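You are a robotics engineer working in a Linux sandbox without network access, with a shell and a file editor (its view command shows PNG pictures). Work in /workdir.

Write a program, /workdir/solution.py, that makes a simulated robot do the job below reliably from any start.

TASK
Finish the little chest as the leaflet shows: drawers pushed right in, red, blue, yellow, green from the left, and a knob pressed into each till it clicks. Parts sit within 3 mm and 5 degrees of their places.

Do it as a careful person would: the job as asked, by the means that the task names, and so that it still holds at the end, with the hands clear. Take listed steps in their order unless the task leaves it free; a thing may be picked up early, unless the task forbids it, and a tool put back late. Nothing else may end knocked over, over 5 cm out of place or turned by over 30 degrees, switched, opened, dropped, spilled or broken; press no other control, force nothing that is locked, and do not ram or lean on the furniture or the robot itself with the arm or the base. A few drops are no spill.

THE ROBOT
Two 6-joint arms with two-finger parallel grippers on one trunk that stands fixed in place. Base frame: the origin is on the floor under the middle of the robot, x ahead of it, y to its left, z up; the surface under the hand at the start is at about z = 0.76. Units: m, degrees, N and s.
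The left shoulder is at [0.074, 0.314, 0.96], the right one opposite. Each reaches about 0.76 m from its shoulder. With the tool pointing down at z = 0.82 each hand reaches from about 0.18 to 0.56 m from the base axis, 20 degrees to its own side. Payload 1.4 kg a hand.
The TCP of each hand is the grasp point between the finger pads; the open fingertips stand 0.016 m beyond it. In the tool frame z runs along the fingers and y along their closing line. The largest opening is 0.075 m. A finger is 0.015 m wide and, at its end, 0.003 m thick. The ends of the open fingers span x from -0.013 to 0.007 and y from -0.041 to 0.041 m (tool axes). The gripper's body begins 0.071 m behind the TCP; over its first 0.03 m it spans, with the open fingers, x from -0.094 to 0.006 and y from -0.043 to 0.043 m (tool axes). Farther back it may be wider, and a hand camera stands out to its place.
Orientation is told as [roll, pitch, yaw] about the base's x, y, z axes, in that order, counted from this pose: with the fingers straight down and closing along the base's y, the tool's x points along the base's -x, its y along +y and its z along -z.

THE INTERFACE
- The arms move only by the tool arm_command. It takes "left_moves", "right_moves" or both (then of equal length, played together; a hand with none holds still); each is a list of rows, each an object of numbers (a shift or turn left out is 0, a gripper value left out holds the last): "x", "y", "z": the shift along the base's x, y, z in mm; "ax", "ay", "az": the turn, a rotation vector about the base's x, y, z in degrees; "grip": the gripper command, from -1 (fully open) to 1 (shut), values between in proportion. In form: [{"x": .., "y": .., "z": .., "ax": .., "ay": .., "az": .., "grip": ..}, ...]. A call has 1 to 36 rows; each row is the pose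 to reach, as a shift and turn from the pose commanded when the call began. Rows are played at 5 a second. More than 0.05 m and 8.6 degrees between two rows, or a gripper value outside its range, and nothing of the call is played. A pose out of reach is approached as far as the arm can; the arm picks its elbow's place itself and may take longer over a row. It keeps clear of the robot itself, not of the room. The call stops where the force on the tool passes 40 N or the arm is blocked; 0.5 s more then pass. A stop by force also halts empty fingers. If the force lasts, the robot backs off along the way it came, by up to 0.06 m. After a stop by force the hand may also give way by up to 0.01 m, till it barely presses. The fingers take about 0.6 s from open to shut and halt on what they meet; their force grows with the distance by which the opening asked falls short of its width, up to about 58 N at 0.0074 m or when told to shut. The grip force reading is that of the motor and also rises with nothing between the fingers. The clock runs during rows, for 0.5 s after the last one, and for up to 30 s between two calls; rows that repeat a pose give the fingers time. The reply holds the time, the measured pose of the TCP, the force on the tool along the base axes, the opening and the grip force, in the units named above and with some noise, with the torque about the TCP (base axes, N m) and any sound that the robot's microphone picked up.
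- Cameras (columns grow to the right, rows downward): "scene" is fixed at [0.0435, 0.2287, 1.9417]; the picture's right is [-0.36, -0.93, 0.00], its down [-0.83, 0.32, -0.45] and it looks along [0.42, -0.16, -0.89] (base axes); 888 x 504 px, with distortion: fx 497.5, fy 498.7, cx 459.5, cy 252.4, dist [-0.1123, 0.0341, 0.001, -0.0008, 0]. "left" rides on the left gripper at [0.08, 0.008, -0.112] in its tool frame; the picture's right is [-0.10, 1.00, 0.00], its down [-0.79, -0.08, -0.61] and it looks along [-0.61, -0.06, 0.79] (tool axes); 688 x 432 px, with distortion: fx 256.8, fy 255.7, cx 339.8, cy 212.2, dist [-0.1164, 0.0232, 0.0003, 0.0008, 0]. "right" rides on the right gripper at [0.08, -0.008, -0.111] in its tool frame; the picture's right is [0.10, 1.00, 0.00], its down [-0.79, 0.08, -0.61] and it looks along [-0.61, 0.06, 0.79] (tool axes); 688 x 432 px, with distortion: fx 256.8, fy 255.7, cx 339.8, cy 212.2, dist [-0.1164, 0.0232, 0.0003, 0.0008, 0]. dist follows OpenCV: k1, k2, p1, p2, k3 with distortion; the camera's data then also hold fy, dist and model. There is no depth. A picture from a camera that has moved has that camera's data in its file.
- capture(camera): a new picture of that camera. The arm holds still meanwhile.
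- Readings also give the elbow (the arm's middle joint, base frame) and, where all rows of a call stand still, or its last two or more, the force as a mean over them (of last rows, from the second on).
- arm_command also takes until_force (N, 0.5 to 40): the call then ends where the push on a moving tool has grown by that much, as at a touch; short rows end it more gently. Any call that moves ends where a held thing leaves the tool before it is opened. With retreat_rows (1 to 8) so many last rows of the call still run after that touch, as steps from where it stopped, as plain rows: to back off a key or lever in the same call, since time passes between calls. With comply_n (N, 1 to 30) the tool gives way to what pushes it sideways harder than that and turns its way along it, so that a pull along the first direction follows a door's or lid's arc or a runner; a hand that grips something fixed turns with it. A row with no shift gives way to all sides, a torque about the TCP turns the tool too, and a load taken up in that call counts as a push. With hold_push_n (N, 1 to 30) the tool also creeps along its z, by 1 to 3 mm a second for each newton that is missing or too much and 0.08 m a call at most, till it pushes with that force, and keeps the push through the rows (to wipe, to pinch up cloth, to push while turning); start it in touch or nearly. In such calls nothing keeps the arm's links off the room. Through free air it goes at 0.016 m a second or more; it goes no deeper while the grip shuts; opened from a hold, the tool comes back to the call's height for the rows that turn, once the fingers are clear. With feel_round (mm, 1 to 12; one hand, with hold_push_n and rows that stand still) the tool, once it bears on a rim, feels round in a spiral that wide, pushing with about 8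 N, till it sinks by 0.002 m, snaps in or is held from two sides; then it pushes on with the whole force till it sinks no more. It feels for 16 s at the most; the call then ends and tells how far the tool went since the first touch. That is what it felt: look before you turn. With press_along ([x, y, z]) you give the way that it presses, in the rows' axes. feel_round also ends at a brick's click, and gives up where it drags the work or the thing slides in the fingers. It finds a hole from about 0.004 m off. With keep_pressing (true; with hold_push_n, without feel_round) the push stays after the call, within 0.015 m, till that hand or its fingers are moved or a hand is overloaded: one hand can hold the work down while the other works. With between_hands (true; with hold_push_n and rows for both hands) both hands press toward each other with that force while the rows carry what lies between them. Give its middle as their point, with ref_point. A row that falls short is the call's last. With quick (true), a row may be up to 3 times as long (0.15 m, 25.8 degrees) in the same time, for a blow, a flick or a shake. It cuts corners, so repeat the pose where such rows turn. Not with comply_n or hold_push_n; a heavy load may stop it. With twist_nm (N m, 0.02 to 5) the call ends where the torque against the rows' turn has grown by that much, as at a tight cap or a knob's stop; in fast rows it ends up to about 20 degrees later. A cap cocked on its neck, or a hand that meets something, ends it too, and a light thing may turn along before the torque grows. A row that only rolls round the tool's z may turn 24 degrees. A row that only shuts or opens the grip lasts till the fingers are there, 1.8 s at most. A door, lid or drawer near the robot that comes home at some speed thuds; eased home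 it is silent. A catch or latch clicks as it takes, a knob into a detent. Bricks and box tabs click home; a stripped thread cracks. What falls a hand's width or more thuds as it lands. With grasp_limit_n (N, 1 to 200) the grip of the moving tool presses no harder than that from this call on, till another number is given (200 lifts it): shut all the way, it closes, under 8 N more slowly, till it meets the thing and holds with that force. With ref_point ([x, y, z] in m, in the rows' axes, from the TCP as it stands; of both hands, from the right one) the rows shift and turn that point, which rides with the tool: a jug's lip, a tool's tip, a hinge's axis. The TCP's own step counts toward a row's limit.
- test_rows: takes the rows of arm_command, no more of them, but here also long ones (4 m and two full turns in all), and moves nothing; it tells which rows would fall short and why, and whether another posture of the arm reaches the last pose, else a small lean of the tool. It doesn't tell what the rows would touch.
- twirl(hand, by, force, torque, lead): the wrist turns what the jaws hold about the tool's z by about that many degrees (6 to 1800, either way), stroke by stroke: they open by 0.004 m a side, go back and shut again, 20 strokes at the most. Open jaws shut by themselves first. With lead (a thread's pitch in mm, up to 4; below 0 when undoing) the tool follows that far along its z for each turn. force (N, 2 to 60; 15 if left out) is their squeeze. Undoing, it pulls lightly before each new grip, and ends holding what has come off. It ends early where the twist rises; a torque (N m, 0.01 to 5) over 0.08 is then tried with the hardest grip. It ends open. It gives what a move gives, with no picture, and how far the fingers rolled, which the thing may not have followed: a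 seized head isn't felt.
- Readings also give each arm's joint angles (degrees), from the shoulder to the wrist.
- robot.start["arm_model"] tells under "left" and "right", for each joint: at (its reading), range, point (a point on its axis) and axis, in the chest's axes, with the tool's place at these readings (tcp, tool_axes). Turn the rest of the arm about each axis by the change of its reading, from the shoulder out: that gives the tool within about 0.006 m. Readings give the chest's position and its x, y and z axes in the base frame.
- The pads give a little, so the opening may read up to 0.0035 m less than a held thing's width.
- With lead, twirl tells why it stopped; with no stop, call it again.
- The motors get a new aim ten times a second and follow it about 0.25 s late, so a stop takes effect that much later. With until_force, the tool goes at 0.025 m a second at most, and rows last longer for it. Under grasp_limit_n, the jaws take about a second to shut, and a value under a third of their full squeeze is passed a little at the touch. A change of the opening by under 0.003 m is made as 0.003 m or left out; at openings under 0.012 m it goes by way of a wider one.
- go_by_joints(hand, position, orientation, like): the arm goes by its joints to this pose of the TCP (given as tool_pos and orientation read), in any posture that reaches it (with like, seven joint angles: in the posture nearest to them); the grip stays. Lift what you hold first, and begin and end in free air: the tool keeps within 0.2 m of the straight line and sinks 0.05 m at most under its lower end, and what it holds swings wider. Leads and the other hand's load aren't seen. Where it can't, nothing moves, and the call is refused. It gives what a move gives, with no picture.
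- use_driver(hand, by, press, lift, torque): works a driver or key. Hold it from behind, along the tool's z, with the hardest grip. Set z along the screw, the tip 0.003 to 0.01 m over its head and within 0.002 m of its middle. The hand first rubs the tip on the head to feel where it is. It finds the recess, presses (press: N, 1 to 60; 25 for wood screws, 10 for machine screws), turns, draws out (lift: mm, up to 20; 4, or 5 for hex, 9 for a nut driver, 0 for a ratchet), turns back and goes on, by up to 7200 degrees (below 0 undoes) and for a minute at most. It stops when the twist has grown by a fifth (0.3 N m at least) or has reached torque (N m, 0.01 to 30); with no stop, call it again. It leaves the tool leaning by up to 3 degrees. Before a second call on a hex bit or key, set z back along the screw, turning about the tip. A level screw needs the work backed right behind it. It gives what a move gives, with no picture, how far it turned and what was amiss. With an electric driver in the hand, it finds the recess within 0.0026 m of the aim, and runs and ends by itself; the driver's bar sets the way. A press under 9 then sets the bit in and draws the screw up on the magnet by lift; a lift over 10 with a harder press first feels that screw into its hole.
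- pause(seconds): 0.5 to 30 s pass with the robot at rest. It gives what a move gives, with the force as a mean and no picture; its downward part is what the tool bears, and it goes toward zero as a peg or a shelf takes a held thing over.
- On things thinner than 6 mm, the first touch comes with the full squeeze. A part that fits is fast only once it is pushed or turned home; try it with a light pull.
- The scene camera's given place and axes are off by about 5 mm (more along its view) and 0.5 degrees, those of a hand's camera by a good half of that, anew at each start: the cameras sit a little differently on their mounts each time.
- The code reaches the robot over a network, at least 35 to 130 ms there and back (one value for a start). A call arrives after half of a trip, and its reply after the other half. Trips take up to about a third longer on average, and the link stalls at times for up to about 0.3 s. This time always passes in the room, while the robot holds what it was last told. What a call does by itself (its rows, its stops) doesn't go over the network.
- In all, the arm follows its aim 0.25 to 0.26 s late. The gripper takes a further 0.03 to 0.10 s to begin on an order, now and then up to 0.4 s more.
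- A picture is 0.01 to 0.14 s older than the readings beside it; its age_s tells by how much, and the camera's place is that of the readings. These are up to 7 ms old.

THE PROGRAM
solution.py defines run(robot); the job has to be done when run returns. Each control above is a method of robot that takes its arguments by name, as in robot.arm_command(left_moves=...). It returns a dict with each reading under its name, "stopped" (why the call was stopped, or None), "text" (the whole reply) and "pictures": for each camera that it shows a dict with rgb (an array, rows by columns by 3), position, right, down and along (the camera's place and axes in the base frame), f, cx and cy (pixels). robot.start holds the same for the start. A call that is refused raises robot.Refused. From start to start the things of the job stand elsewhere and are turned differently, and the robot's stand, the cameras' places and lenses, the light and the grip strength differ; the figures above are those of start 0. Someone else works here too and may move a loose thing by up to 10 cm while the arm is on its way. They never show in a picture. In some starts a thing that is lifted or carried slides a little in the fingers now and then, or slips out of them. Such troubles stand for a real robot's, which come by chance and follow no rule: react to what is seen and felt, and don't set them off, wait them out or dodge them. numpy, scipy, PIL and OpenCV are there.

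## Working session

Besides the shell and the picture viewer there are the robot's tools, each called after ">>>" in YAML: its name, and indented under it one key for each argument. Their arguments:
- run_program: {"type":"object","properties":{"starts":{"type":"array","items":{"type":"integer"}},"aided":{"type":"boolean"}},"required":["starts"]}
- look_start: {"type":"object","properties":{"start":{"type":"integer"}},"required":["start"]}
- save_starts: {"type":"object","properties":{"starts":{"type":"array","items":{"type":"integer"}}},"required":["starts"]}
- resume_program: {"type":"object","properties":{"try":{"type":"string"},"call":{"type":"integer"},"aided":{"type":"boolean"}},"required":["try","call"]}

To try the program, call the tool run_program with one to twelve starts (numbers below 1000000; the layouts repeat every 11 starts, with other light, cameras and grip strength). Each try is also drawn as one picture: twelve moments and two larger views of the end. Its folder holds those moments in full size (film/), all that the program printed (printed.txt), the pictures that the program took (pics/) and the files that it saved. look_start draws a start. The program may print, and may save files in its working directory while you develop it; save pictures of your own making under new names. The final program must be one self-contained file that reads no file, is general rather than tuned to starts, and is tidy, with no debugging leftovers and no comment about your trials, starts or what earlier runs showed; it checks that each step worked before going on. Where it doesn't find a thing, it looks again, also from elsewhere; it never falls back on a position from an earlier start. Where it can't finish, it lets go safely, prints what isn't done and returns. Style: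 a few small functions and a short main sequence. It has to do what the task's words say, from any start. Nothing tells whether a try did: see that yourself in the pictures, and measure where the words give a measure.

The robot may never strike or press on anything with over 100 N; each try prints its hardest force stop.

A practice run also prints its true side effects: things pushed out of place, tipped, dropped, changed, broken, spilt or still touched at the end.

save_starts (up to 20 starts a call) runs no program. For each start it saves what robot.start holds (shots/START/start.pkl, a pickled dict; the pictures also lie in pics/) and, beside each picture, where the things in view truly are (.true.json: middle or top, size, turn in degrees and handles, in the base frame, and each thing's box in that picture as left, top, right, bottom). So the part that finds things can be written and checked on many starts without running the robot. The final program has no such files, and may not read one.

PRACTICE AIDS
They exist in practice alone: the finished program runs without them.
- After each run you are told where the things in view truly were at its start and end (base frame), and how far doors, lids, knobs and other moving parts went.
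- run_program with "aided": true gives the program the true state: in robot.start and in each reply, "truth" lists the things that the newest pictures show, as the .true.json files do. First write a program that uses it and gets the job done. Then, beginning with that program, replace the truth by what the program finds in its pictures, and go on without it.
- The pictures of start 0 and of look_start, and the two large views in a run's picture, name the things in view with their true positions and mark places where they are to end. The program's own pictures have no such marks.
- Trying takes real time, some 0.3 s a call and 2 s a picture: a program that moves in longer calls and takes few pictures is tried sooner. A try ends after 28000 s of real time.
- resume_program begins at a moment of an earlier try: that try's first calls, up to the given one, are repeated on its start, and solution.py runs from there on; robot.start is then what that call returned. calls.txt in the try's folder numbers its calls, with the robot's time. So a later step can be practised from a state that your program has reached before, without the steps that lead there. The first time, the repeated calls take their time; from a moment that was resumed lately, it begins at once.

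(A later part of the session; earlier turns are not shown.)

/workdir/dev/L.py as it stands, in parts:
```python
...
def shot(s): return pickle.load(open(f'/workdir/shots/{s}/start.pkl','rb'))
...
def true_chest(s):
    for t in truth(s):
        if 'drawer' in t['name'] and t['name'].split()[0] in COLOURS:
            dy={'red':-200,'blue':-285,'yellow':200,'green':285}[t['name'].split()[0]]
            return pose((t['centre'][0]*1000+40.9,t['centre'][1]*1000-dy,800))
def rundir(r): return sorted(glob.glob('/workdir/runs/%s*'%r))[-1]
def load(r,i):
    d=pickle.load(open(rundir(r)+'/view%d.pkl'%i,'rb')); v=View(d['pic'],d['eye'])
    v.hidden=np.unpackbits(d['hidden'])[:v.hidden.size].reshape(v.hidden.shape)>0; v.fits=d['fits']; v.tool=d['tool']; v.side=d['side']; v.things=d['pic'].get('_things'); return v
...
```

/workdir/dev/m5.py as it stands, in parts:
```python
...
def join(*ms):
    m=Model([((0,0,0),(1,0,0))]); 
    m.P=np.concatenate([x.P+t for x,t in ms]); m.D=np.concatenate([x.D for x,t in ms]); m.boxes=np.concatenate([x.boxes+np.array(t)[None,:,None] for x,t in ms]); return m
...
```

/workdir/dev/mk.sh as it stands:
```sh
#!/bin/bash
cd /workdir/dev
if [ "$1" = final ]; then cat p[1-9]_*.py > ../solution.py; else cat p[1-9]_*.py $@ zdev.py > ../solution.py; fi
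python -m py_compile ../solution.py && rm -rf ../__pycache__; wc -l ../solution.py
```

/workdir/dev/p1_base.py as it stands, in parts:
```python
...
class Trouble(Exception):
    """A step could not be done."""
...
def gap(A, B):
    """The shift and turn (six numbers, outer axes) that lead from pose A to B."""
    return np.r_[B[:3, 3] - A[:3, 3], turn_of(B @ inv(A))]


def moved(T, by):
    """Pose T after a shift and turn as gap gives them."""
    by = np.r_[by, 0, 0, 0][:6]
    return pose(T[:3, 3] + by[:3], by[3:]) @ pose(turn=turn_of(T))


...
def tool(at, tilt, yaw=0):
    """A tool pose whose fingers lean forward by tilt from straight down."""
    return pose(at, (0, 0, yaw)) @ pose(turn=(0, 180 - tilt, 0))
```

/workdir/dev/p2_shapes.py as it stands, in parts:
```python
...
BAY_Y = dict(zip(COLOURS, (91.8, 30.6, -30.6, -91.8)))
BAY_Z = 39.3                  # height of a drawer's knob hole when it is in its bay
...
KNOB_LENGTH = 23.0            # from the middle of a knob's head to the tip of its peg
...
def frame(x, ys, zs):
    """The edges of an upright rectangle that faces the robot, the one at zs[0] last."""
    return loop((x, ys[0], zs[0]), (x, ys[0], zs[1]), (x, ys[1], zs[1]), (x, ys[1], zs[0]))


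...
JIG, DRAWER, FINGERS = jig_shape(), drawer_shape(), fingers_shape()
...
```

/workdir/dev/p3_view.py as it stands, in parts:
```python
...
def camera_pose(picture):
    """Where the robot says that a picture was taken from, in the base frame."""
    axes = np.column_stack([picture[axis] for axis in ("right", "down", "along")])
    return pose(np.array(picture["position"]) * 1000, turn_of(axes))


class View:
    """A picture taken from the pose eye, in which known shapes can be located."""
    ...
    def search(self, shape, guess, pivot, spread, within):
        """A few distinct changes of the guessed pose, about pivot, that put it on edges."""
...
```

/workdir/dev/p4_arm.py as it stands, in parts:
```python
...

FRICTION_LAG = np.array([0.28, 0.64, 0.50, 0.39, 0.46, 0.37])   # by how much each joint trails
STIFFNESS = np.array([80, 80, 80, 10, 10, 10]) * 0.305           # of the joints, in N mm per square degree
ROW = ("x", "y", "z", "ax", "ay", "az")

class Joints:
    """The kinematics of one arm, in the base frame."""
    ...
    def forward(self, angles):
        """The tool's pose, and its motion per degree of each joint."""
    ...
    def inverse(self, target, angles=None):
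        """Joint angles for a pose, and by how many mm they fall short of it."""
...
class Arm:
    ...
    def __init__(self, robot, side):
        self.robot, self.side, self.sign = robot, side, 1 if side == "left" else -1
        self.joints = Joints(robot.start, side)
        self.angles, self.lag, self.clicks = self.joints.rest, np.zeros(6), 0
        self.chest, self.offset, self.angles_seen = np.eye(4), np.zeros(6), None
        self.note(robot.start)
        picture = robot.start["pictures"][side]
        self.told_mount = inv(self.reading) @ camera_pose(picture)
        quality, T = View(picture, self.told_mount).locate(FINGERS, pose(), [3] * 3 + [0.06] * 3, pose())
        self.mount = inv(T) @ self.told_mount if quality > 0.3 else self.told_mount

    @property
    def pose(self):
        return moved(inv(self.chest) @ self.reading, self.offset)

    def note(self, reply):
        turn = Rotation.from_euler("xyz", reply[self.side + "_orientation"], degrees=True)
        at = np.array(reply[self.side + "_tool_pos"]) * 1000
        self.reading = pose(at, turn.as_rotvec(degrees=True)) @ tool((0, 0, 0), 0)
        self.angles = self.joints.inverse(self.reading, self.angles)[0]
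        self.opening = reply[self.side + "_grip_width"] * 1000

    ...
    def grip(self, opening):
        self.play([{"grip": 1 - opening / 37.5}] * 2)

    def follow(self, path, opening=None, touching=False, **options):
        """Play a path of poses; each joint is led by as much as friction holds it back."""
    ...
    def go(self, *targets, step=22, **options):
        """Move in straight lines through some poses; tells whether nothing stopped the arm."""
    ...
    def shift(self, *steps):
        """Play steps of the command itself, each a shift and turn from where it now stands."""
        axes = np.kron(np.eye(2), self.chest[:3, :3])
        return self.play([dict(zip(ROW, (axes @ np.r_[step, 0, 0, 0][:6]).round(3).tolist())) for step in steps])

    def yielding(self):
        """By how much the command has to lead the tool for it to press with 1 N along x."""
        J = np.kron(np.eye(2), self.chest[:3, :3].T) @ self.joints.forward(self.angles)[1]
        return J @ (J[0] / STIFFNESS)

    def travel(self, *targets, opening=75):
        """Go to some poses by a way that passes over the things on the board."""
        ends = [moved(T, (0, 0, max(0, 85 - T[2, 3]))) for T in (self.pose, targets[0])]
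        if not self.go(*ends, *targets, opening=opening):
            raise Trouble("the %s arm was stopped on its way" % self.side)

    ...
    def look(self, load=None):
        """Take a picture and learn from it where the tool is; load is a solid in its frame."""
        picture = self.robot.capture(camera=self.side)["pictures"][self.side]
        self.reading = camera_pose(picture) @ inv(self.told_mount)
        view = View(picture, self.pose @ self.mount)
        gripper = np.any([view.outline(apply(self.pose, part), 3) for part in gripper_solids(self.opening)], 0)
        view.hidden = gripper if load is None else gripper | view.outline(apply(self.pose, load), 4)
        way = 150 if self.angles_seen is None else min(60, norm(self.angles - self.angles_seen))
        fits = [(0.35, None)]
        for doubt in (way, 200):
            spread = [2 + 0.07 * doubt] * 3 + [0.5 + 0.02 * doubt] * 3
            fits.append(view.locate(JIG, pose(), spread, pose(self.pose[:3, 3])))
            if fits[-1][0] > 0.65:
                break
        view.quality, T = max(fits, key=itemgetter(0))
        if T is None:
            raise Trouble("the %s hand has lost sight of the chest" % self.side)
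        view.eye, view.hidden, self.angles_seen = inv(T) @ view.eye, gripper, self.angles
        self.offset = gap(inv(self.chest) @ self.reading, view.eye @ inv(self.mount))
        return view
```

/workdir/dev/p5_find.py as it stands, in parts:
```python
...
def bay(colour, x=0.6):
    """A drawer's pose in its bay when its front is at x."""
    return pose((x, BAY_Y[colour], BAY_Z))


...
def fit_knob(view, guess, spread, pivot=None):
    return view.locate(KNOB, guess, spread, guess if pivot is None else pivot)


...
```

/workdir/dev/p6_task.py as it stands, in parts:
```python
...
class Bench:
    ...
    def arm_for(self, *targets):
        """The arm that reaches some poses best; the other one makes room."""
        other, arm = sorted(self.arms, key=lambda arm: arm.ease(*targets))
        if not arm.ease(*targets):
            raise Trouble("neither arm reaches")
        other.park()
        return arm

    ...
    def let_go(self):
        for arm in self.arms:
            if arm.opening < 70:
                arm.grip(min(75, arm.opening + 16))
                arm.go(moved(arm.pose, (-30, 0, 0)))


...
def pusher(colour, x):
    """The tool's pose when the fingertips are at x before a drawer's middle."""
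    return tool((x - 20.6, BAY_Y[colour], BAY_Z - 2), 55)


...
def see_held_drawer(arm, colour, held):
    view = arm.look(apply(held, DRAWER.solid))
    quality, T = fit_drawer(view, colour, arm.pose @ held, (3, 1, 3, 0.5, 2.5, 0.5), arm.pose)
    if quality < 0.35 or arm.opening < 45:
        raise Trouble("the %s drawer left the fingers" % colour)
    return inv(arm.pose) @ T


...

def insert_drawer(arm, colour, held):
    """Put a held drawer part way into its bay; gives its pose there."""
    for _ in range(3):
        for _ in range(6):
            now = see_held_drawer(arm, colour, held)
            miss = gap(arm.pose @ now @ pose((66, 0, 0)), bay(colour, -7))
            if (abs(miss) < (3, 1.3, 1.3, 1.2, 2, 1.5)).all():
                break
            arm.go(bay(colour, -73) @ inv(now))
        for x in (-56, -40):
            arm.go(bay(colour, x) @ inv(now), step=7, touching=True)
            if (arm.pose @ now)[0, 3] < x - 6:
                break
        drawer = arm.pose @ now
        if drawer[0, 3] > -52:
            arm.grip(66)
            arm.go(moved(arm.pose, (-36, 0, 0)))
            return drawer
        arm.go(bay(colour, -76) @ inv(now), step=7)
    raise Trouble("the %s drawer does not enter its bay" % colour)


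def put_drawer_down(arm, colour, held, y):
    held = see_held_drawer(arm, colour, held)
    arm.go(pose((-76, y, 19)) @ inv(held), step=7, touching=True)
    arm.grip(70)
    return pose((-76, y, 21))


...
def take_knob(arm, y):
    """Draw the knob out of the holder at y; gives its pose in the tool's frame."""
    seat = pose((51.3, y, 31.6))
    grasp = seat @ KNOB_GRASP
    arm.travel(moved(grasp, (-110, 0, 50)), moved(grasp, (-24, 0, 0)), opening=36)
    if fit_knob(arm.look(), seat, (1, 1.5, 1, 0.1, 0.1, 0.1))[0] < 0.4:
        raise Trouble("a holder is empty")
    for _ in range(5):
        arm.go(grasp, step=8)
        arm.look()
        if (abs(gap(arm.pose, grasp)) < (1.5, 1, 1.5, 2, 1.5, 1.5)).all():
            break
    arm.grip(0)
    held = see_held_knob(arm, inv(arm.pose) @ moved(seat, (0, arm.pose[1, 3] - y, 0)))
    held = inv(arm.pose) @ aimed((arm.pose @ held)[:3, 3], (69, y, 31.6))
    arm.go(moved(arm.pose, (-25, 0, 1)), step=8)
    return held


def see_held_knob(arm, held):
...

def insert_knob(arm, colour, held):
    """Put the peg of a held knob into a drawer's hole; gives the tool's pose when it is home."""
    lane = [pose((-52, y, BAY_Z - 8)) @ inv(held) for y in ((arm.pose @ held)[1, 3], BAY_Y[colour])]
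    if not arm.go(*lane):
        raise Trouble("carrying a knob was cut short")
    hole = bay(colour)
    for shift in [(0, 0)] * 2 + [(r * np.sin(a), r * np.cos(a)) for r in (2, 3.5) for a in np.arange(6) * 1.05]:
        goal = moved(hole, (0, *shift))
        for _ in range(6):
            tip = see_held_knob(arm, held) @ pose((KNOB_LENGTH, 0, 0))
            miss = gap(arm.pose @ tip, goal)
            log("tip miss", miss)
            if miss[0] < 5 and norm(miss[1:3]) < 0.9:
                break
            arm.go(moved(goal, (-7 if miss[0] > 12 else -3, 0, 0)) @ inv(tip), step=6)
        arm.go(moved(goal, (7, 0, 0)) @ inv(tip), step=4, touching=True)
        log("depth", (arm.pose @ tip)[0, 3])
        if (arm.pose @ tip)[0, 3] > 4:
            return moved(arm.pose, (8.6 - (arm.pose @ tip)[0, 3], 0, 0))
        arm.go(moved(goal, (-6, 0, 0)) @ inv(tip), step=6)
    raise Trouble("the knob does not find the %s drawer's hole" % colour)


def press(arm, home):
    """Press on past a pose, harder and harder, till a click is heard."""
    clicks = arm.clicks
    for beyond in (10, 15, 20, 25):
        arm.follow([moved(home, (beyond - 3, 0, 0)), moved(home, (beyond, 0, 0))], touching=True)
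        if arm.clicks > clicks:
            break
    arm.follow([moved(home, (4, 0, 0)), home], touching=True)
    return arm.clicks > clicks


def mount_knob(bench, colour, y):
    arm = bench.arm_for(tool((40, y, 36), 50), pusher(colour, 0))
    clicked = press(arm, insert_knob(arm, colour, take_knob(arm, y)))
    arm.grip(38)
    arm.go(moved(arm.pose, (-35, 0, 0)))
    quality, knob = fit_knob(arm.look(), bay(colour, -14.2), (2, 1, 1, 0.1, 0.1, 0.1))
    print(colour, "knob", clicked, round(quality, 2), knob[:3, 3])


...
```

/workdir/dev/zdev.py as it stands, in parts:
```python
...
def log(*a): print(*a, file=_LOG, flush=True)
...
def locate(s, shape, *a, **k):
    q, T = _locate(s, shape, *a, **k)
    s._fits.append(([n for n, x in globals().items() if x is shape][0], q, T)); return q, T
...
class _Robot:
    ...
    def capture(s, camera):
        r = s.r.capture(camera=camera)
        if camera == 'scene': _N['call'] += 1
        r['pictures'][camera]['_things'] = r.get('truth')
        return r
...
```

```bash
cd /workdir; grep "^FROM\|^DONE\|yield\|feel_round\|Error\|n34" runs/013_start5/log.txt | cut -c1-420
```

```text
yield [ 4.5  0.6  3.1 -0.4 -0.8  0.6]
FROM own [-5.7  1.1 -0.1  0.1  0.4 -0.1] t397.0
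  #20 t405 l n34 [ -29.3   33.9   36.8 |  0.8 -49.0  -1.1] w18.5 F[-7.2  3.9 -0.7]   
DONE own [ 1.7  2.2 -6.4  0.5  1.2 -0.7] t405.1
FROM own [-0.2 -1.2  7.8 -0.4 -0.3  0.1] t409.4
  #26 t418 l n34 [ -24.2   32.0   45.0 | -1.4 -50.6   1.6] w18.5 F[-2.9  3.8 -1.7]   
DONE own [ 8.3  0.9  2.3 -0.9 -0.9  0.6] t417.6
FROM own [-4.3  0.9  2.3  0.8 -0.2  0.4] t421.8
  #32 t430 l n34 [ -21.7   31.4   44.2 | -0.5 -51.2   0.9] w18.5 F[-5.1  3.7 -2.5]   
DONE own [ 8.4  0.7  2.3 -0.3 -0.5  0.2] t430.0
FROM own [-7.7  0.8  2.7  0.8  0.7 -0.2] t434.4
  #38 t443 l n34 [ -24.5   31.8   45.7 |  0.6 -49.9  -0.4] w18.5 F[-6.   3.  -1.7]   
DONE own [ 8.9  1.3  2.1  0.3 -0.3  0.3] t442.8
FROM own [-13.4   2.1   2.9   1.4   1.7  -1.4] t447.1
  #44 t455 l n34 [ -20.9   32.8   44.0 |  0.9 -49.5  -1.6] w18.5 F[-5.7  2.  -3.5]   
DONE own [ 8.2  0.4  2.   0.4  1.1 -1.3] t455.2
FROM own [-6.   1.9  2.5  1.5 -0.2  0. ] t459.6
  #50 t468 l n34 [ -21.6   31.9   43.3 |  1.6 -51.2  -1.0] w18.3 F[-5.3  1.7 -3.2]   
DONE own [ 8.2  0.4  2.2  1.  -0.5 -0. ] t467.9
FROM feel [-9.4  0.9  3.2  0.3  1.  -0.8] t472.3
  #56 t478 l n2 [ -26.3   29.1   44.6 |  1.8 -47.3  -3.5] w18.3 F[ 0.  -0.4  0.4] {'hold_push_n': 4, 'feel_round': 5, 'press_along': [1, 0, 0]} stopped in row 2 (left hand): it sank and bears again, or is held from two sides; the commanded pose is now the measured one the left tool went since the first touch: [0.0144, -0.0016, -0.0011] / stopped in row 2 (left hand): it sank and bears again, or is held from two sides
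DONE feel [ 5.9 -1.1  1.4  1.4  2.5 -2. ] t478.1
FROM feel [-5.7  1.6  2.7  0.6  1.  -0.8] t482.6
  #62 t502 l n2 [ -22.8   31.6   44.5 |  4.0 -44.5  -7.0] w18.3 F[-0.6 -0.4  0.8] {'hold_push_n': 4, 'feel_round': 5, 'press_along': [1, 0, 0]} stopped in row 2 (left hand): it sank and bears again, or is held from two sides; the commanded pose is now the measured one the left tool went since the first touch: [0.0027, -0.0005, -0.0001] / heard: snap / stopped in row 2 (left hand): it sank and bears again, or is held 
DONE feel [ 9.2 -0.6 -1.3  3.2  5.8 -4.1] t502.5
yield [ 5.1  0.6  4.8  0.3 -1.3 -0.2]
FROM own [-2.6  6.4  1.9 -0.1 -0.1  0.4] t535.6
  #87 t544 r n34 [ -29.5  -86.0   43.2 | -0.8 -49.1   1.0] w18.3 F[-6.7  0.3  2. ]   
DONE own [ 1.9  5.9 -2.3 -0.5  1.2  0.5] t543.5
FROM own [-1.7  0.2  3.4  0.  -0.2  0.1] t547.6
  #93 t556 r n34 [ -24.1  -92.2   47.4 | -0.1 -50.2  -0.3] w18.3 F[-2.6  0.3 -1.2]   
DONE own [ 8.  -0.6  2.4 -0.1 -0.2 -0.4] t555.7
FROM own [-2.6 -2.1  3.  -0.2 -0.9 -0.2] t559.7
  #99 t568 r n34 [ -21.6  -93.9   47.3 | -0.1 -51.9  -0.4] w18.3 F[-4.   1.6 -0.7]   
DONE own [ 9.5 -1.3  3.5 -0.2 -1.4 -0.6] t567.6
FROM own [ 5.3 -2.1  0.7 -0.1  1.8 -1.9] t571.6
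  #105 t580 r n34 [ -24.7  -92.4   47.3 | -0.9 -48.9  -1.2] w18.3 F[-8.4  0.5  1.4]   heard: snap
DONE own [10.1 -0.5  0.8 -0.5 -0.  -0.9] t579.7
FROM feel [-1.4 -0.7  2.1 -0.2 -0.1 -0.3] t582.7
  #110 t602 r n2 [ -16.2  -94.8   49.7 |  3.9 -43.4  -0.6] w18.2 F[-1.6  1.3 -0.1] {'hold_push_n': 4, 'feel_round': 5, 'press_along': [1, 0, 0]} stopped in row 2 (right hand): it sank and bears again, or is held from two sides; the commanded pose is now the measured one the right tool went since the first touch: [0.0058, -0.0026, 0.0037] / stopped in row 2 (right hand): it sank and bears again, or is held from two si
DONE feel [ 6.4 -0.2 -0.3  2.9  5.3  0.5] t602.0
```

```bash
cd /workdir; cat > dev/a3.py <<'E'
exec(open('/workdir/dev/L.py').read())
np.set_printoptions(precision=2,linewidth=200)
import re
from scipy.optimize import least_squares
class R: pass
r=R(); r.start=pickle.load(open(rundir('011_start5')+'/start.pkl','rb'))
J={s:Joints(r.start,s) for s in ('left','right')}
chest=true_chest(5)
L=open(rundir('012_start5')+'/log.txt').read().split('\n')
calls={}
for l in L:
    m=re.match(r'\s+#(\d+) t\d+ (l|r) n(\d+) \[(.*?)\|(.*?)\] w\S+ F\[(.*?)\]',l)
    if m:
        p=np.array(m.group(4).split(),float); e=np.array(re.findall(r'-?\d+\.\d',m.group(5)),float); F=np.array(m.group(6).split(),float)
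        T=pose(p,Rotation.from_euler('xyz',e,degrees=True).as_rotvec(degrees=True))@tool((0,0,0),0)
        calls[int(m.group(1))]=('left' if m.group(2)=='l' else 'right',chest@T,F)
data=[]
for a,b,dx in ((67,68,4),(68,69,4),(69,70,4),(70,71,4),(71,72,4),(67,72,20),(72,73,-26),(104,105,4),(105,106,4),(106,107,-14),(135,137,5),(137,139,5),(135,139,10)):
    s,Ta,Fa=calls[a]; _,Tb,Fb=calls[b]
    q=J[s].inverse(Ta)[0]; Jm=J[s].forward(q)[1]
    dq=np.linalg.solve(Jm,np.r_[dx,0,0,0,0,0]-gap(Ta,Tb))
    data.append((Jm,dq,Fb-Fa)); print(a,b,dq,Fb-Fa)
def res(k):
    K=np.array([k[0],k[0],k[0],k[1],k[2],k[2]])*.3046
    return np.concatenate([-np.linalg.solve(Jm.T,K*dq)[:3]-dF for Jm,dq,dF in data])
o=least_squares(res,[80,20,10]); print(o.x,np.std(o.fun)); print(o.fun.reshape(-1,3))
E
python dev/a3.py; grep -n "torque" runs/009_start7/log.txt | head -3
```

```text
67 68 [-0.31  0.15 -0.   -0.88 -0.16  0.04] [-2.3  0.4  0.7]
68 69 [-0.28  0.26 -0.21 -0.66 -0.03  0.01] [-1.4 -0.3  0.9]
69 70 [-0.22  0.12  0.16 -1.17  0.13  0.05] [-3.1  2.6 -0.2]
70 71 [-0.38  0.05  0.17 -1.02 -0.41 -0.35] [ 1.6 -1.8  0.3]
71 72 [-0.24  0.23 -0.2  -0.58  0.    0.03] [-1.1  0.   1.5]
67 72 [-1.44  0.87 -0.11 -4.33 -0.47 -0.22] [-6.3  0.9  3.2]
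72 73 [ 1.78 -1.8   1.91  3.88  0.4   0.69] [11.5 -9.1 -2. ]
104 105 [-0.14  0.43  0.16 -1.55  0.09  0.34] [-3.7 -1.3  0.9]
105 106 [-0.23  0.54 -0.64 -0.13 -0.04  0.12] [0.  0.5 1.5]
106 107 [ 0.81 -1.96  2.2   0.97  0.38  0.43] [ 8.2  2.2 -2.4]
135 137 [-0.07  0.2  -0.3  -0.42 -0.01 -0.02] [-0.7 -1.5 -1.3]
137 139 [-0.13  0.22 -0.33 -0.92  0.02  0.11] [-2.2  1.3  1.3]
135 139 [-0.2   0.43 -0.63 -1.35  0.01  0.09] [-2.9 -0.2  0. ]
[33.57  2.61 28.74] 1.5153751243538487
[[ 1.78 -0.5  -0.46]
 [ 0.19  1.32 -0.79]
 [ 3.34 -3.28  0.61]
 [-1.88  0.37  0.05]
 [-0.03  1.06 -1.45]
 [ 3.27 -0.86 -2.  ]
 [-0.76 -0.27  2.11]
 [ 3.57  1.08  0.17]
 [-2.5  -1.41 -1.11]
 [ 1.07 -0.03  0.84]
 [-0.38  1.35  1.52]
 [ 1.03 -1.52 -0.96]
 [ 0.63 -0.17  0.58]]
7:torque [0.02, 0.03, 0.05]
10:torque [0.02, -0.01, 0.03]
15:torque [0.0, -0.02, -0.01]
```

```bash
cd /workdir; cat > dev/a4.py <<'E'
exec(open('/workdir/dev/L.py').read())
np.set_printoptions(precision=2,linewidth=200)
import re
class R: pass
r=R(); r.start=shot(7)
J=Joints(r.start,'left'); chest=true_chest(7)
L=open(rundir('009_start7')+'/log.txt').read().split('\n')
rows=[]
for i,l in enumerate(L):
    m=re.match(r'\s+#(\d+) t\d+ (l|r) n(\d+) \[(.*?)\|(.*?)\] w\S+ F\[(.*?)\]',l)
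    if m and i+2<len(L) and L[i+2].startswith('torque'):
        p=np.array(m.group(4).split(),float); e=np.array(re.findall(r'-?\d+\.\d',m.group(5)),float); F=np.array(m.group(6).split(),float)
        T=chest@pose(p,Rotation.from_euler('xyz',e,degrees=True).as_rotvec(degrees=True))@tool((0,0,0),0)
        M=np.array(eval(L[i+2][7:]))
        rows.append((T,F,M))
T0=rows[0][0]; q0=J.inverse(T0)[0]
for k,(T,F,M) in enumerate(rows):
    q=J.inverse(T,q0)[0]; qc=J.inverse(moved(T0,(2*k,0,0)),q0)[0]; Jm=J.forward(q)[1]
    tau=-(Jm[:3].T@F/1000*180/np.pi+Jm[3:].T@M)
    print(k,'dq',qc-q,'tau',tau,'F',F)
E
python dev/a4.py
```

```text
0 dq [0. 0. 0. 0. 0. 0.] tau [ 0.15 -0.41 -1.11 -0.61 -0.12  0.06] F [-2.3  1.7 -0.1]
1 dq [ 0.19  0.12  0.22 -0.23  0.62  0.31] tau [-0.2   0.1  -0.45 -0.28 -0.03  0.02] F [-2.   0.6  0.8]
2 dq [ 0.1   0.05  0.31 -0.31  0.72  0.15] tau [ 0.03  0.07 -0.79 -0.47 -0.12  0.08] F [-2.6  1.7  1. ]
3 dq [-0.13  0.14  0.07 -0.14  0.32 -0.05] tau [-0.25  0.18 -0.31 -0.21  0.03  0.  ] F [-1.8  0.4  0.9]
4 dq [-0.08 -0.05  0.3  -0.21  0.28 -0.1 ] tau [-0.53  0.32 -0.4  -0.22  0.07 -0.04] F [-2.9  0.3  1.2]
5 dq [-0.24  0.2  -0.08 -0.12  0.22  0.17] tau [-0.16  0.22 -0.72 -0.42 -0.09  0.03] F [-3.1  1.4  1.3]
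6 dq [-0.44  0.28  0.3  -1.32  0.05  0.21] tau [-0.67  0.71 -0.8  -0.54 -0.04 -0.01] F [-5.4  1.3  2.9]
7 dq [-0.58  0.56  0.01 -1.4   0.09  0.35] tau [-1.06  1.05 -0.55 -0.41 -0.01 -0.03] F [-6.1  0.6  3.6]
8 dq [-0.65  0.77  0.11 -2.2   0.33  0.41] tau [-1.25  0.69 -1.3  -0.82  0.11 -0.  ] F [-7.8  1.3  3.2]
9 dq [-0.88  0.85  0.43 -3.27  0.04  0.08] tau [-1.03  1.3  -1.11 -0.84 -0.07  0.05] F [-8.3  2.2  5. ]
10 dq [-0.89  1.03  0.43 -3.6   0.18  0.36] tau [-1.62  2.1  -0.48 -0.56  0.03 -0.03] F [-9.2  1.1  6.7]
11 dq [-1.15  1.2   0.1  -3.54 -0.19  0.07] tau [-1.18  2.02 -1.29 -1.02 -0.21  0.04] F [-11.    3.3   7.2]
12 dq [-1.32  1.44 -0.18 -3.64 -0.25  0.1 ] tau [-1.56  2.   -1.96 -1.4  -0.19  0.06] F [-13.7   3.9   7.7]
13 dq [-1.5   1.61 -0.39 -3.83 -0.42 -0.12] tau [-1.9   2.13 -2.32 -1.63 -0.15  0.04] F [-15.7   4.1   8.4]
14 dq [-1.63  1.8  -0.4  -4.44 -0.32 -0.19] tau [-2.13  2.87 -1.42 -1.23 -0.09 -0.05] F [-15.    3.    9.8]
15 dq [-1.73  1.93 -0.38 -4.95 -0.33 -0.2 ] tau [-2.15  2.53 -1.92 -1.57 -0.05 -0.02] F [-15.7   3.3   9.5]
```

```bash
cd /workdir; grep "^FROM\|^DONE\|truth [a-z]* drawer\|^> " runs/013_start5/log.txt | cut -c1-100 | sed 's/^ *truth//' | paste - - | cut -c1-150
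```

```text
> take_knob (left, 275)	 blue drawer [34.1 31.  39. ] yaw 0.0 tilt 90
 blue drawer [34.1 31.  39. ] yaw 0.0 tilt 90	FROM own [-5.7  1.1 -0.1  0.1  0.4 -0.1] t397.0
 blue drawer [34.1 30.  39. ] yaw 0.0 tilt 90	DONE own [ 1.7  2.2 -6.4  0.5  1.2 -0.7] t405.1
 blue drawer [34.1 31.  39. ] yaw 0.0 tilt 90	FROM own [-0.2 -1.2  7.8 -0.4 -0.3  0.1] t409.4
 blue drawer [33.1 31.  40. ] yaw -1.0 tilt 89	DONE own [ 8.3  0.9  2.3 -0.9 -0.9  0.6] t417.6
 blue drawer [22.1 31.  40. ] yaw -1.0 tilt 89	FROM own [-4.3  0.9  2.3  0.8 -0.2  0.4] t421.8
 blue drawer [34.1 32.  40. ] yaw 0.0 tilt 89	DONE own [ 8.4  0.7  2.3 -0.3 -0.5  0.2] t430.0
 blue drawer [18.1 31.  40. ] yaw -2.0 tilt 89	FROM own [-7.7  0.8  2.7  0.8  0.7 -0.2] t434.4
 blue drawer [32.1 31.  40. ] yaw -1.0 tilt 88	DONE own [ 8.9  1.3  2.1  0.3 -0.3  0.3] t442.8
 blue drawer [13.1 31.  41. ] yaw -3.0 tilt 88	FROM own [-13.4   2.1   2.9   1.4   1.7  -1.4] t447.1
 blue drawer [34.1 32.  40. ] yaw 0.0 tilt 89	DONE own [ 8.2  0.4  2.   0.4  1.1 -1.3] t455.2
 blue drawer [19.1 31.  40. ] yaw -3.0 tilt 88	FROM own [-6.   1.9  2.5  1.5 -0.2  0. ] t459.6
 blue drawer [34.1 32.  40. ] yaw 0.0 tilt 89	DONE own [ 8.2  0.4  2.2  1.  -0.5 -0. ] t467.9
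 blue drawer [17.1 31.  40. ] yaw -3.0 tilt 88	FROM feel [-9.4  0.9  3.2  0.3  1.  -0.8] t472.3
 blue drawer [32.1 31.  39. ] yaw -1.0 tilt 89	DONE feel [ 5.9 -1.1  1.4  1.4  2.5 -2. ] t478.1
 blue drawer [23.1 32.  40. ] yaw -1.0 tilt 89	FROM feel [-5.7  1.6  2.7  0.6  1.  -0.8] t482.6
 blue drawer [33.1 31.  39. ] yaw -1.0 tilt 90	DONE feel [ 9.2 -0.6 -1.3  3.2  5.8 -4.1] t502.5
> take_knob (right, -210)	 green drawer [ 31.1 -92.   39. ] yaw -1.0 tilt 90
 green drawer [ 31.1 -92.   39. ] yaw -1.0 tilt 90	FROM own [-2.6  6.4  1.9 -0.1 -0.1  0.4] t535.6
 green drawer [ 34.1 -92.   39. ] yaw 0.0 tilt 90	DONE own [ 1.9  5.9 -2.3 -0.5  1.2  0.5] t543.5
 green drawer [ 34.1 -92.   39. ] yaw 0.0 tilt 90	FROM own [-1.7  0.2  3.4  0.  -0.2  0.1] t547.6
 green drawer [ 33.1 -92.   40. ] yaw 0.0 tilt 89	DONE own [ 8.  -0.6  2.4 -0.1 -0.2 -0.4] t555.7
 green drawer [ 23.1 -93.   41. ] yaw 0.0 tilt 87	FROM own [-2.6 -2.1  3.  -0.2 -0.9 -0.2] t559.7
 green drawer [ 33.1 -92.   42. ] yaw 1.0 tilt 88	DONE own [ 9.5 -1.3  3.5 -0.2 -1.4 -0.6] t567.6
 green drawer [ 19.1 -92.   39. ] yaw 1.0 tilt 90	FROM own [ 5.3 -2.1  0.7 -0.1  1.8 -1.9] t571.6
 green drawer [ 20.1 -92.   40. ] yaw 1.0 tilt 90	DONE own [10.1 -0.5  0.8 -0.5 -0.  -0.9] t579.7
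 green drawer [  8.1 -93.   40. ] yaw 2.0 tilt 89	FROM feel [-1.4 -0.7  2.1 -0.2 -0.1 -0.3] t582.7
 green drawer [ 25.1 -93.   41. ] yaw 3.0 tilt 86	DONE feel [ 6.4 -0.2 -0.3  2.9  5.3  0.5] t602.0
```

View /workdir/runs/013_start5/film.png

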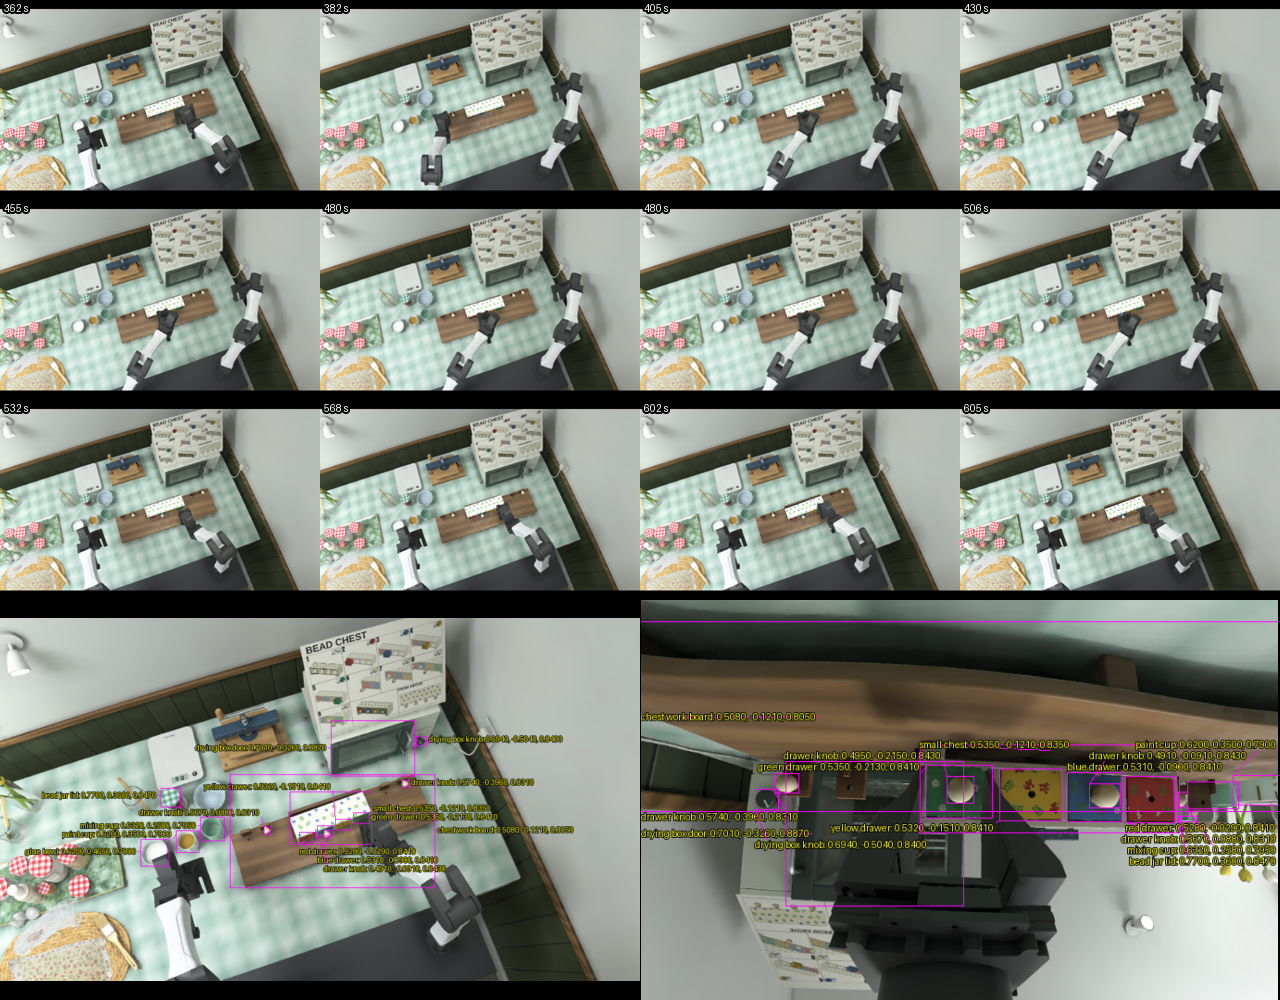

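```bash
cd /workdir; cat > dev/a5.py <<'E'
exec(open('/workdir/dev/L.py').read())
np.set_printoptions(precision=2,linewidth=200)
from scipy.optimize import minimize
S=pickle.load(open('/workdir/dev/seq.pkl','rb'))
for run in ('011_start0','011_start1','011_start3','011_start5'):
  M=pickle.load(open(rundir(run)+'/moves.pkl','rb'))
  for side in ('left','right'):
    s=[x for x in S if x['run']==run and x['side']==side]; m=[x for x in M if x['side']==side]
    if len(s)<20: continue
    def cost(b,j):
        link=m[0]['q0'][j]; at={}
        for x in m:
            link=np.clip(link,x['q1'][j]-b,x['q1'][j]+b); at[x['call']]=link-x['q1'][j]
        r=[]
        for a,c in zip(s,s[1:]):
            if norm(a['q']-c['q'])<12:
                d=gap(c['read'],c['tool'])[:3]-gap(a['read'],a['tool'])[:3]
                r.append(d-c['J'][:3,j]*(at[c['m']['call']]-at[a['m']['call']]))
        return np.sqrt(np.mean(np.square(r),0))
    out=''
    for j in range(6):
        bs=np.arange(0,.6,.02); c=[norm(cost(b,j)) for b in bs]; out+=' j%d %.2f(%.2f)'%(j+1,bs[np.argmin(c)],min(c))
    print(run,side,len(s),cost(0,0),out)
# lag regression on free moves
import collections
print('small-move errors')
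M=[x for run in ('011_start0','011_start1','011_start3','011_start5') for x in pickle.load(open(rundir(run)+'/moves.pkl','rb'))]
for j in range(6):
    row=''
    for lo,hi in ((0,.06),(.06,.2),(.2,.5),(.5,1),(1,3),(3,99)):
      for rev in (0,1):
        e=[]
        for a,x in zip(M,M[1:]):
            w=x['goal'][j]-x['q0'][j]
            if x['n']<=5 and lo<=abs(w)<hi and a['side']==x['side'] and abs(x['l0']).max()<.7 and abs(x['l1']).max()<.7 and (w*x['l0'][j]<0)==rev: e.append((x['q1'][j]-x['goal'][j])*np.sign(w))
        row+=' %5.2f±%.2f'%(np.mean(e),np.std(e)) if len(e)>3 else '     -     '
      row+=' |'
    print(j+1,row)
E
python dev/a5.py
```

```text
011_start0 left 56 [0.53 0.94 0.34]  j1 0.12(0.68) j2 0.02(1.12) j3 0.00(1.13) j4 0.00(1.13) j5 0.00(1.13) j6 0.58(0.98)
011_start0 right 28 [1.15 1.06 0.28]  j1 0.14(0.83) j2 0.00(1.58) j3 0.00(1.58) j4 0.00(1.58) j5 0.00(1.58) j6 0.58(1.41)
011_start1 left 59 [1.06 1.5  0.64]  j1 0.18(1.24) j2 0.02(1.93) j3 0.00(1.94) j4 0.06(1.92) j5 0.00(1.94) j6 0.58(1.87)
011_start1 right 92 [0.72 1.17 0.45]  j1 0.14(0.60) j2 0.04(1.40) j3 0.00(1.45) j4 0.02(1.44) j5 0.00(1.45) j6 0.56(1.36)
011_start3 left 49 [0.98 1.15 0.41]  j1 0.16(0.75) j2 0.04(1.53) j3 0.00(1.57) j4 0.02(1.56) j5 0.00(1.57) j6 0.48(1.45)
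011_start3 right 66 [0.74 1.26 0.49]  j1 0.18(0.84) j2 0.04(1.51) j3 0.00(1.54) j4 0.02(1.53) j5 0.00(1.54) j6 0.42(1.46)
011_start5 left 38 [0.98 1.17 0.43]  j1 0.14(0.71) j2 0.04(1.57) j3 0.00(1.59) j4 0.02(1.58) j5 0.00(1.59) j6 0.38(1.53)
011_start5 right 178 [0.53 1.08 0.33]  j1 0.14(0.60) j2 0.02(1.23) j3 0.00(1.25) j4 0.00(1.25) j5 0.00(1.25) j6 0.58(1.17)
small-move errors
1  -0.08±0.08  0.04±0.11 | -0.01±0.10  0.10±0.09 | -0.04±0.10  0.01±0.08 |  0.01±0.15  0.05±0.17 | -0.01±0.14  0.09±0.17 | -0.10±0.09  0.03±0.15 |
2  -0.02±0.09 -0.02±0.06 | -0.08±0.08 -0.06±0.11 | -0.11±0.17 -0.15±0.18 | -0.17±0.21 -0.15±0.20 |  0.00±0.21  0.02±0.20 |  0.02±0.23  0.09±0.31 |
3   0.06±0.17  0.03±0.17 |  0.01±0.14  0.06±0.18 |  0.00±0.27  0.05±0.20 | -0.02±0.37 -0.02±0.35 |  0.01±0.31  0.26±0.37 | -0.02±0.41  0.06±0.22 |
4  -0.03±0.24  0.01±0.25 |  0.18±0.26  0.10±0.30 |  0.12±0.35  0.14±0.25 |  0.10±0.36  0.11±0.38 | -0.10±0.42  0.04±0.43 |  0.00±0.44  0.05±0.38 |
5  -0.03±0.13  0.04±0.18 |  0.07±0.20  0.18±0.18 |  0.01±0.18  0.17±0.20 | -0.01±0.22  0.17±0.23 | -0.06±0.21  0.10±0.27 |     -       0.06±0.13 |
6  -0.06±0.13  0.03±0.09 |  0.01±0.12  0.11±0.17 |  0.01±0.17  0.09±0.17 |  0.06±0.16  0.09±0.20 |  0.03±0.19  0.23±0.21 | -0.14±0.14  0.19±0.12 |
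```

```bash
cd /workdir/dev; python - <<'E'
s=open('p4_arm.py').read()
s=s.replace('''FRICTION_LAG = np.array([0.28, 0.64, 0.50, 0.39, 0.46, 0.37])   # by how much each joint trails
STIFFNESS = np.array([80, 80, 80, 10, 10, 10]) * 0.305           # of the joints, in N mm per square degree
''','''FRICTION_LAG = np.array([0.41, 0.64, 0.47, 0.37, 0.40, 0.32])   # by how much each joint trails
PLAY = 0.15                   # between the first joint and the motor that is read
''')
a=s.index("    def yielding"); b=s.index("    def travel")
s=s[:a]+'''    def weave(self, depth):
        """Go on along x, swaying sideways. Where the way is barred the wrist bends down
        under the push, so a tip that starts high sweeps over the face till it finds its hole."""
        steps = np.arange(1, 25)
        sway = 3 * np.sin(steps * np.pi / 3) * np.minimum(1, (24 - steps) / 5)
        self.follow([moved(self.pose, (depth * i / 24, y, 0)) for i, y in zip(steps, sway)], touching=True)

'''+s[b:]
s=s.replace('''        self.angles, self.lag, self.clicks = self.joints.rest, np.zeros(6), 0''','''        self.angles, self.lag, self.clicks = self.joints.rest, np.zeros(6), 0''')
s=s.replace('''        self.told_mount = inv(self.reading) @ camera_pose(picture)
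        quality, T = View(picture, self.told_mount).locate(FINGERS, pose(), [3] * 3 + [0.06] * 3, pose())
        self.mount = inv(T) @ self.told_mount if quality > 0.3 else self.told_mount
''','''        mount = inv(self.reading) @ camera_pose(picture)
        quality, T = View(picture, mount).locate(FINGERS, pose(), [3] * 3 + [0.06] * 3, pose())
        self.mount = inv(T) @ mount if quality > 0.3 else mount
''')
s=s.replace('''        self.reading = pose(at, turn.as_rotvec(degrees=True)) @ tool((0, 0, 0), 0)
        self.angles = self.joints.inverse(self.reading, self.angles)[0]
''','''        told = pose(at, turn.as_rotvec(degrees=True)) @ tool((0, 0, 0), 0)
        first, *others = self.joints.inverse(told, self.angles)[0]
        self.angles = np.r_[np.clip(self.angles[0], first - PLAY, first + PLAY), others]
        self.reading = self.joints.forward(self.angles)[0]
        self.force = reply[self.side + "_contact_force"]
''')
s=s.replace('''        picture = self.robot.capture(camera=self.side)["pictures"][self.side]
        self.reading = camera_pose(picture) @ inv(self.told_mount)
        view = View(picture, self.pose @ self.mount)
''','''        reply = self.robot.capture(camera=self.side)
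        self.note(reply)
        view = View(reply["pictures"][self.side], self.pose @ self.mount)
''')
open('p4_arm.py','w').write(s)

s=open('p6_task.py').read()
a=s.index("def insert_drawer"); b=s.index("def put_drawer_down")
s=s[:a]+'''def line_up(arm, see, goal):
    """Bring the leading end of a held thing, which see finds, before a goal; gives that end in the tool's frame."""
    for tries_left in range(4, -1, -1):
        end = see()
        miss = gap(arm.pose @ end, goal)
        log("line miss", miss)
        if not tries_left or (abs(miss) < (3, 1.3, 1.4, 1.5, 2, 1.5)).all():
            return end
        arm.go(goal @ inv(end))


def insert_drawer(arm, colour, held):
    """Put a held drawer part way into its bay; gives its pose there."""
    length = pose((66, 0, 0))
    for dy, dz in ((0, 1.2), (0, 2), (1, 2), (-1, 2), (0, 3.5)):
        back = line_up(arm, lambda: see_held_drawer(arm, colour, held) @ length, moved(bay(colour, -5), (0, dy, dz)))
        arm.weave(18)
        log("depth", (arm.pose @ back)[0, 3])
        if (arm.pose @ back)[0, 3] > 6:
            arm.go(bay(colour, 26) @ inv(back), step=7, touching=True)
        drawer = arm.pose @ back @ inv(length)
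        if drawer[0, 3] > -52:
            arm.grip(66)
            arm.go(moved(arm.pose, (-36, 0, 0)))
            return drawer
        arm.go(bay(colour, -12) @ inv(back), step=7)
    raise Trouble("the %s drawer does not enter its bay" % colour)


'''+s[b:]
s=s.replace("(69, y, 31.6))","(85, y, 31.6))")
a=s.index("def insert_knob"); b=s.index("def run")
s=s[:a]+'''def insert_knob(arm, colour, held):
    """Put the peg of a held knob into a drawer's hole."""
    lane = [pose((-45, y, BAY_Z - 4)) @ inv(held) for y in ((arm.pose @ held)[1, 3], BAY_Y[colour])]
    if not arm.go(*lane):
        raise Trouble("carrying a knob was cut short")

    def see_tip():
        return see_held_knob(arm, held) @ pose((KNOB_LENGTH, 0, 0))

    for dy, dz in ((0, 2), (0, 2), (1.5, 2), (-1.5, 2), (0, 4), (3, 2), (-3, 2), (0, 0), (2, 5), (-2, 5)):
        line_up(arm, see_tip, moved(bay(colour, -3.5), (0, dy, dz)))
        arm.weave(18)
        tip = see_tip()
        log("depth", (arm.pose @ tip)[0, 3], gap(bay(colour), arm.pose @ tip))
        if (arm.pose @ tip)[0, 3] > 6:
            return
        arm.go(bay(colour, -9) @ inv(tip), step=6)
    raise Trouble("the knob does not find the %s drawer's hole" % colour)


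def press(arm):
    """Press on along x, harder and harder, till a click is heard; then ease off."""
    start, clicks, total = arm.pose, arm.clicks, np.zeros(6)
    while arm.clicks == clicks and total[0] < 45 and norm(arm.force) < 26:
        step = np.r_[4, 0, 0, gap(arm.pose, start)[3:]]
        arm.shift(step / 2, step)
        total += step
    arm.shift(-total / 2, -total - (3, 0, 0, 0, 0, 0))
    arm.lag = np.zeros(6)
    return arm.clicks > clicks


def mount_knob(bench, colour, y):
    arm = bench.arm_for(tool((40, y, 36), 50), pusher(colour, 0))
    insert_knob(arm, colour, take_knob(arm, y))
    clicked = press(arm)
    arm.grip(38)
    arm.go(moved(arm.pose, (-35, 0, 0)))
    quality, knob = fit_knob(arm.look(), bay(colour, -15), (2, 1, 1, 0.1, 0.1, 0.1))
    print(colour, "knob", clicked, round(quality, 2), knob[:3, 3])


'''+s[b:]
s=s.replace('''        mount_knob(bench, colour, y)
''','''        try:
            mount_knob(bench, colour, y)
        except Trouble as trouble:
            print(trouble)
            bench.let_go()
''')
open('p6_task.py','w').write(s)
E
cat > kl.py <<'E'
import sys,re,glob
num=lambda s:re.findall(r'-?\d+\.?\d*',s)
for R in [d for a in sys.argv[1:] for d in sorted(glob.glob('/workdir/runs/%s*'%a))]:
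    out='== '+R.split('/')[-1]; n=0
    for l in open(R+'/log.txt'):
        l=l.rstrip()
        if ' view' in l: view=re.search(r'view(\d+)',l).group(1)
        m=re.search(r'#(\d+) t(\d+) .* w(\d+\.\d) F\[(.*?)\]',l)
        if m:
            call,t,w,F=m.groups(); F=num(F); k=k+1 if 'k' in dir() else 0
            if 'snap' in l: out+=' snap%d(%s,%s)'%(k,F[0],F[2])
            elif 'heard' in l or 'stopped' in l: out+=' #%s<%s>'%(call,l[l.index(']',l.index('F['))+1:].strip()[:70])
        if l.startswith('> insert_'): out+='\n %s %s %s v%s:'%(l[9:10],l.split('(')[1][0],l.split(', ')[1][:3],view); n=0
        elif l.startswith('line miss'): last=num(l)[1:3]; n+=1
        elif l.startswith('depth'): out+=' [n%d %s>%.1f]'%(n,','.join(last),float(l.split()[1])); n=0; k=0
        elif l.startswith('< press False'): out+=' NOSNAP'
        elif l.startswith('! '):
            if l.split(' ',2)[2]!=globals().get('prev'): out+=' !#%s v%s %s'%(call,view,l.split(' ',2)[2])
            prev=l.split(' ',2)[2]
        elif l.startswith('Traceback'): out+=' TRACEBACK'
        if not l.startswith('! '): prev=None
    print(out,'\n t',t,'calls',call)
E
./mk.sh
```

```text
944 ../solution.py
```

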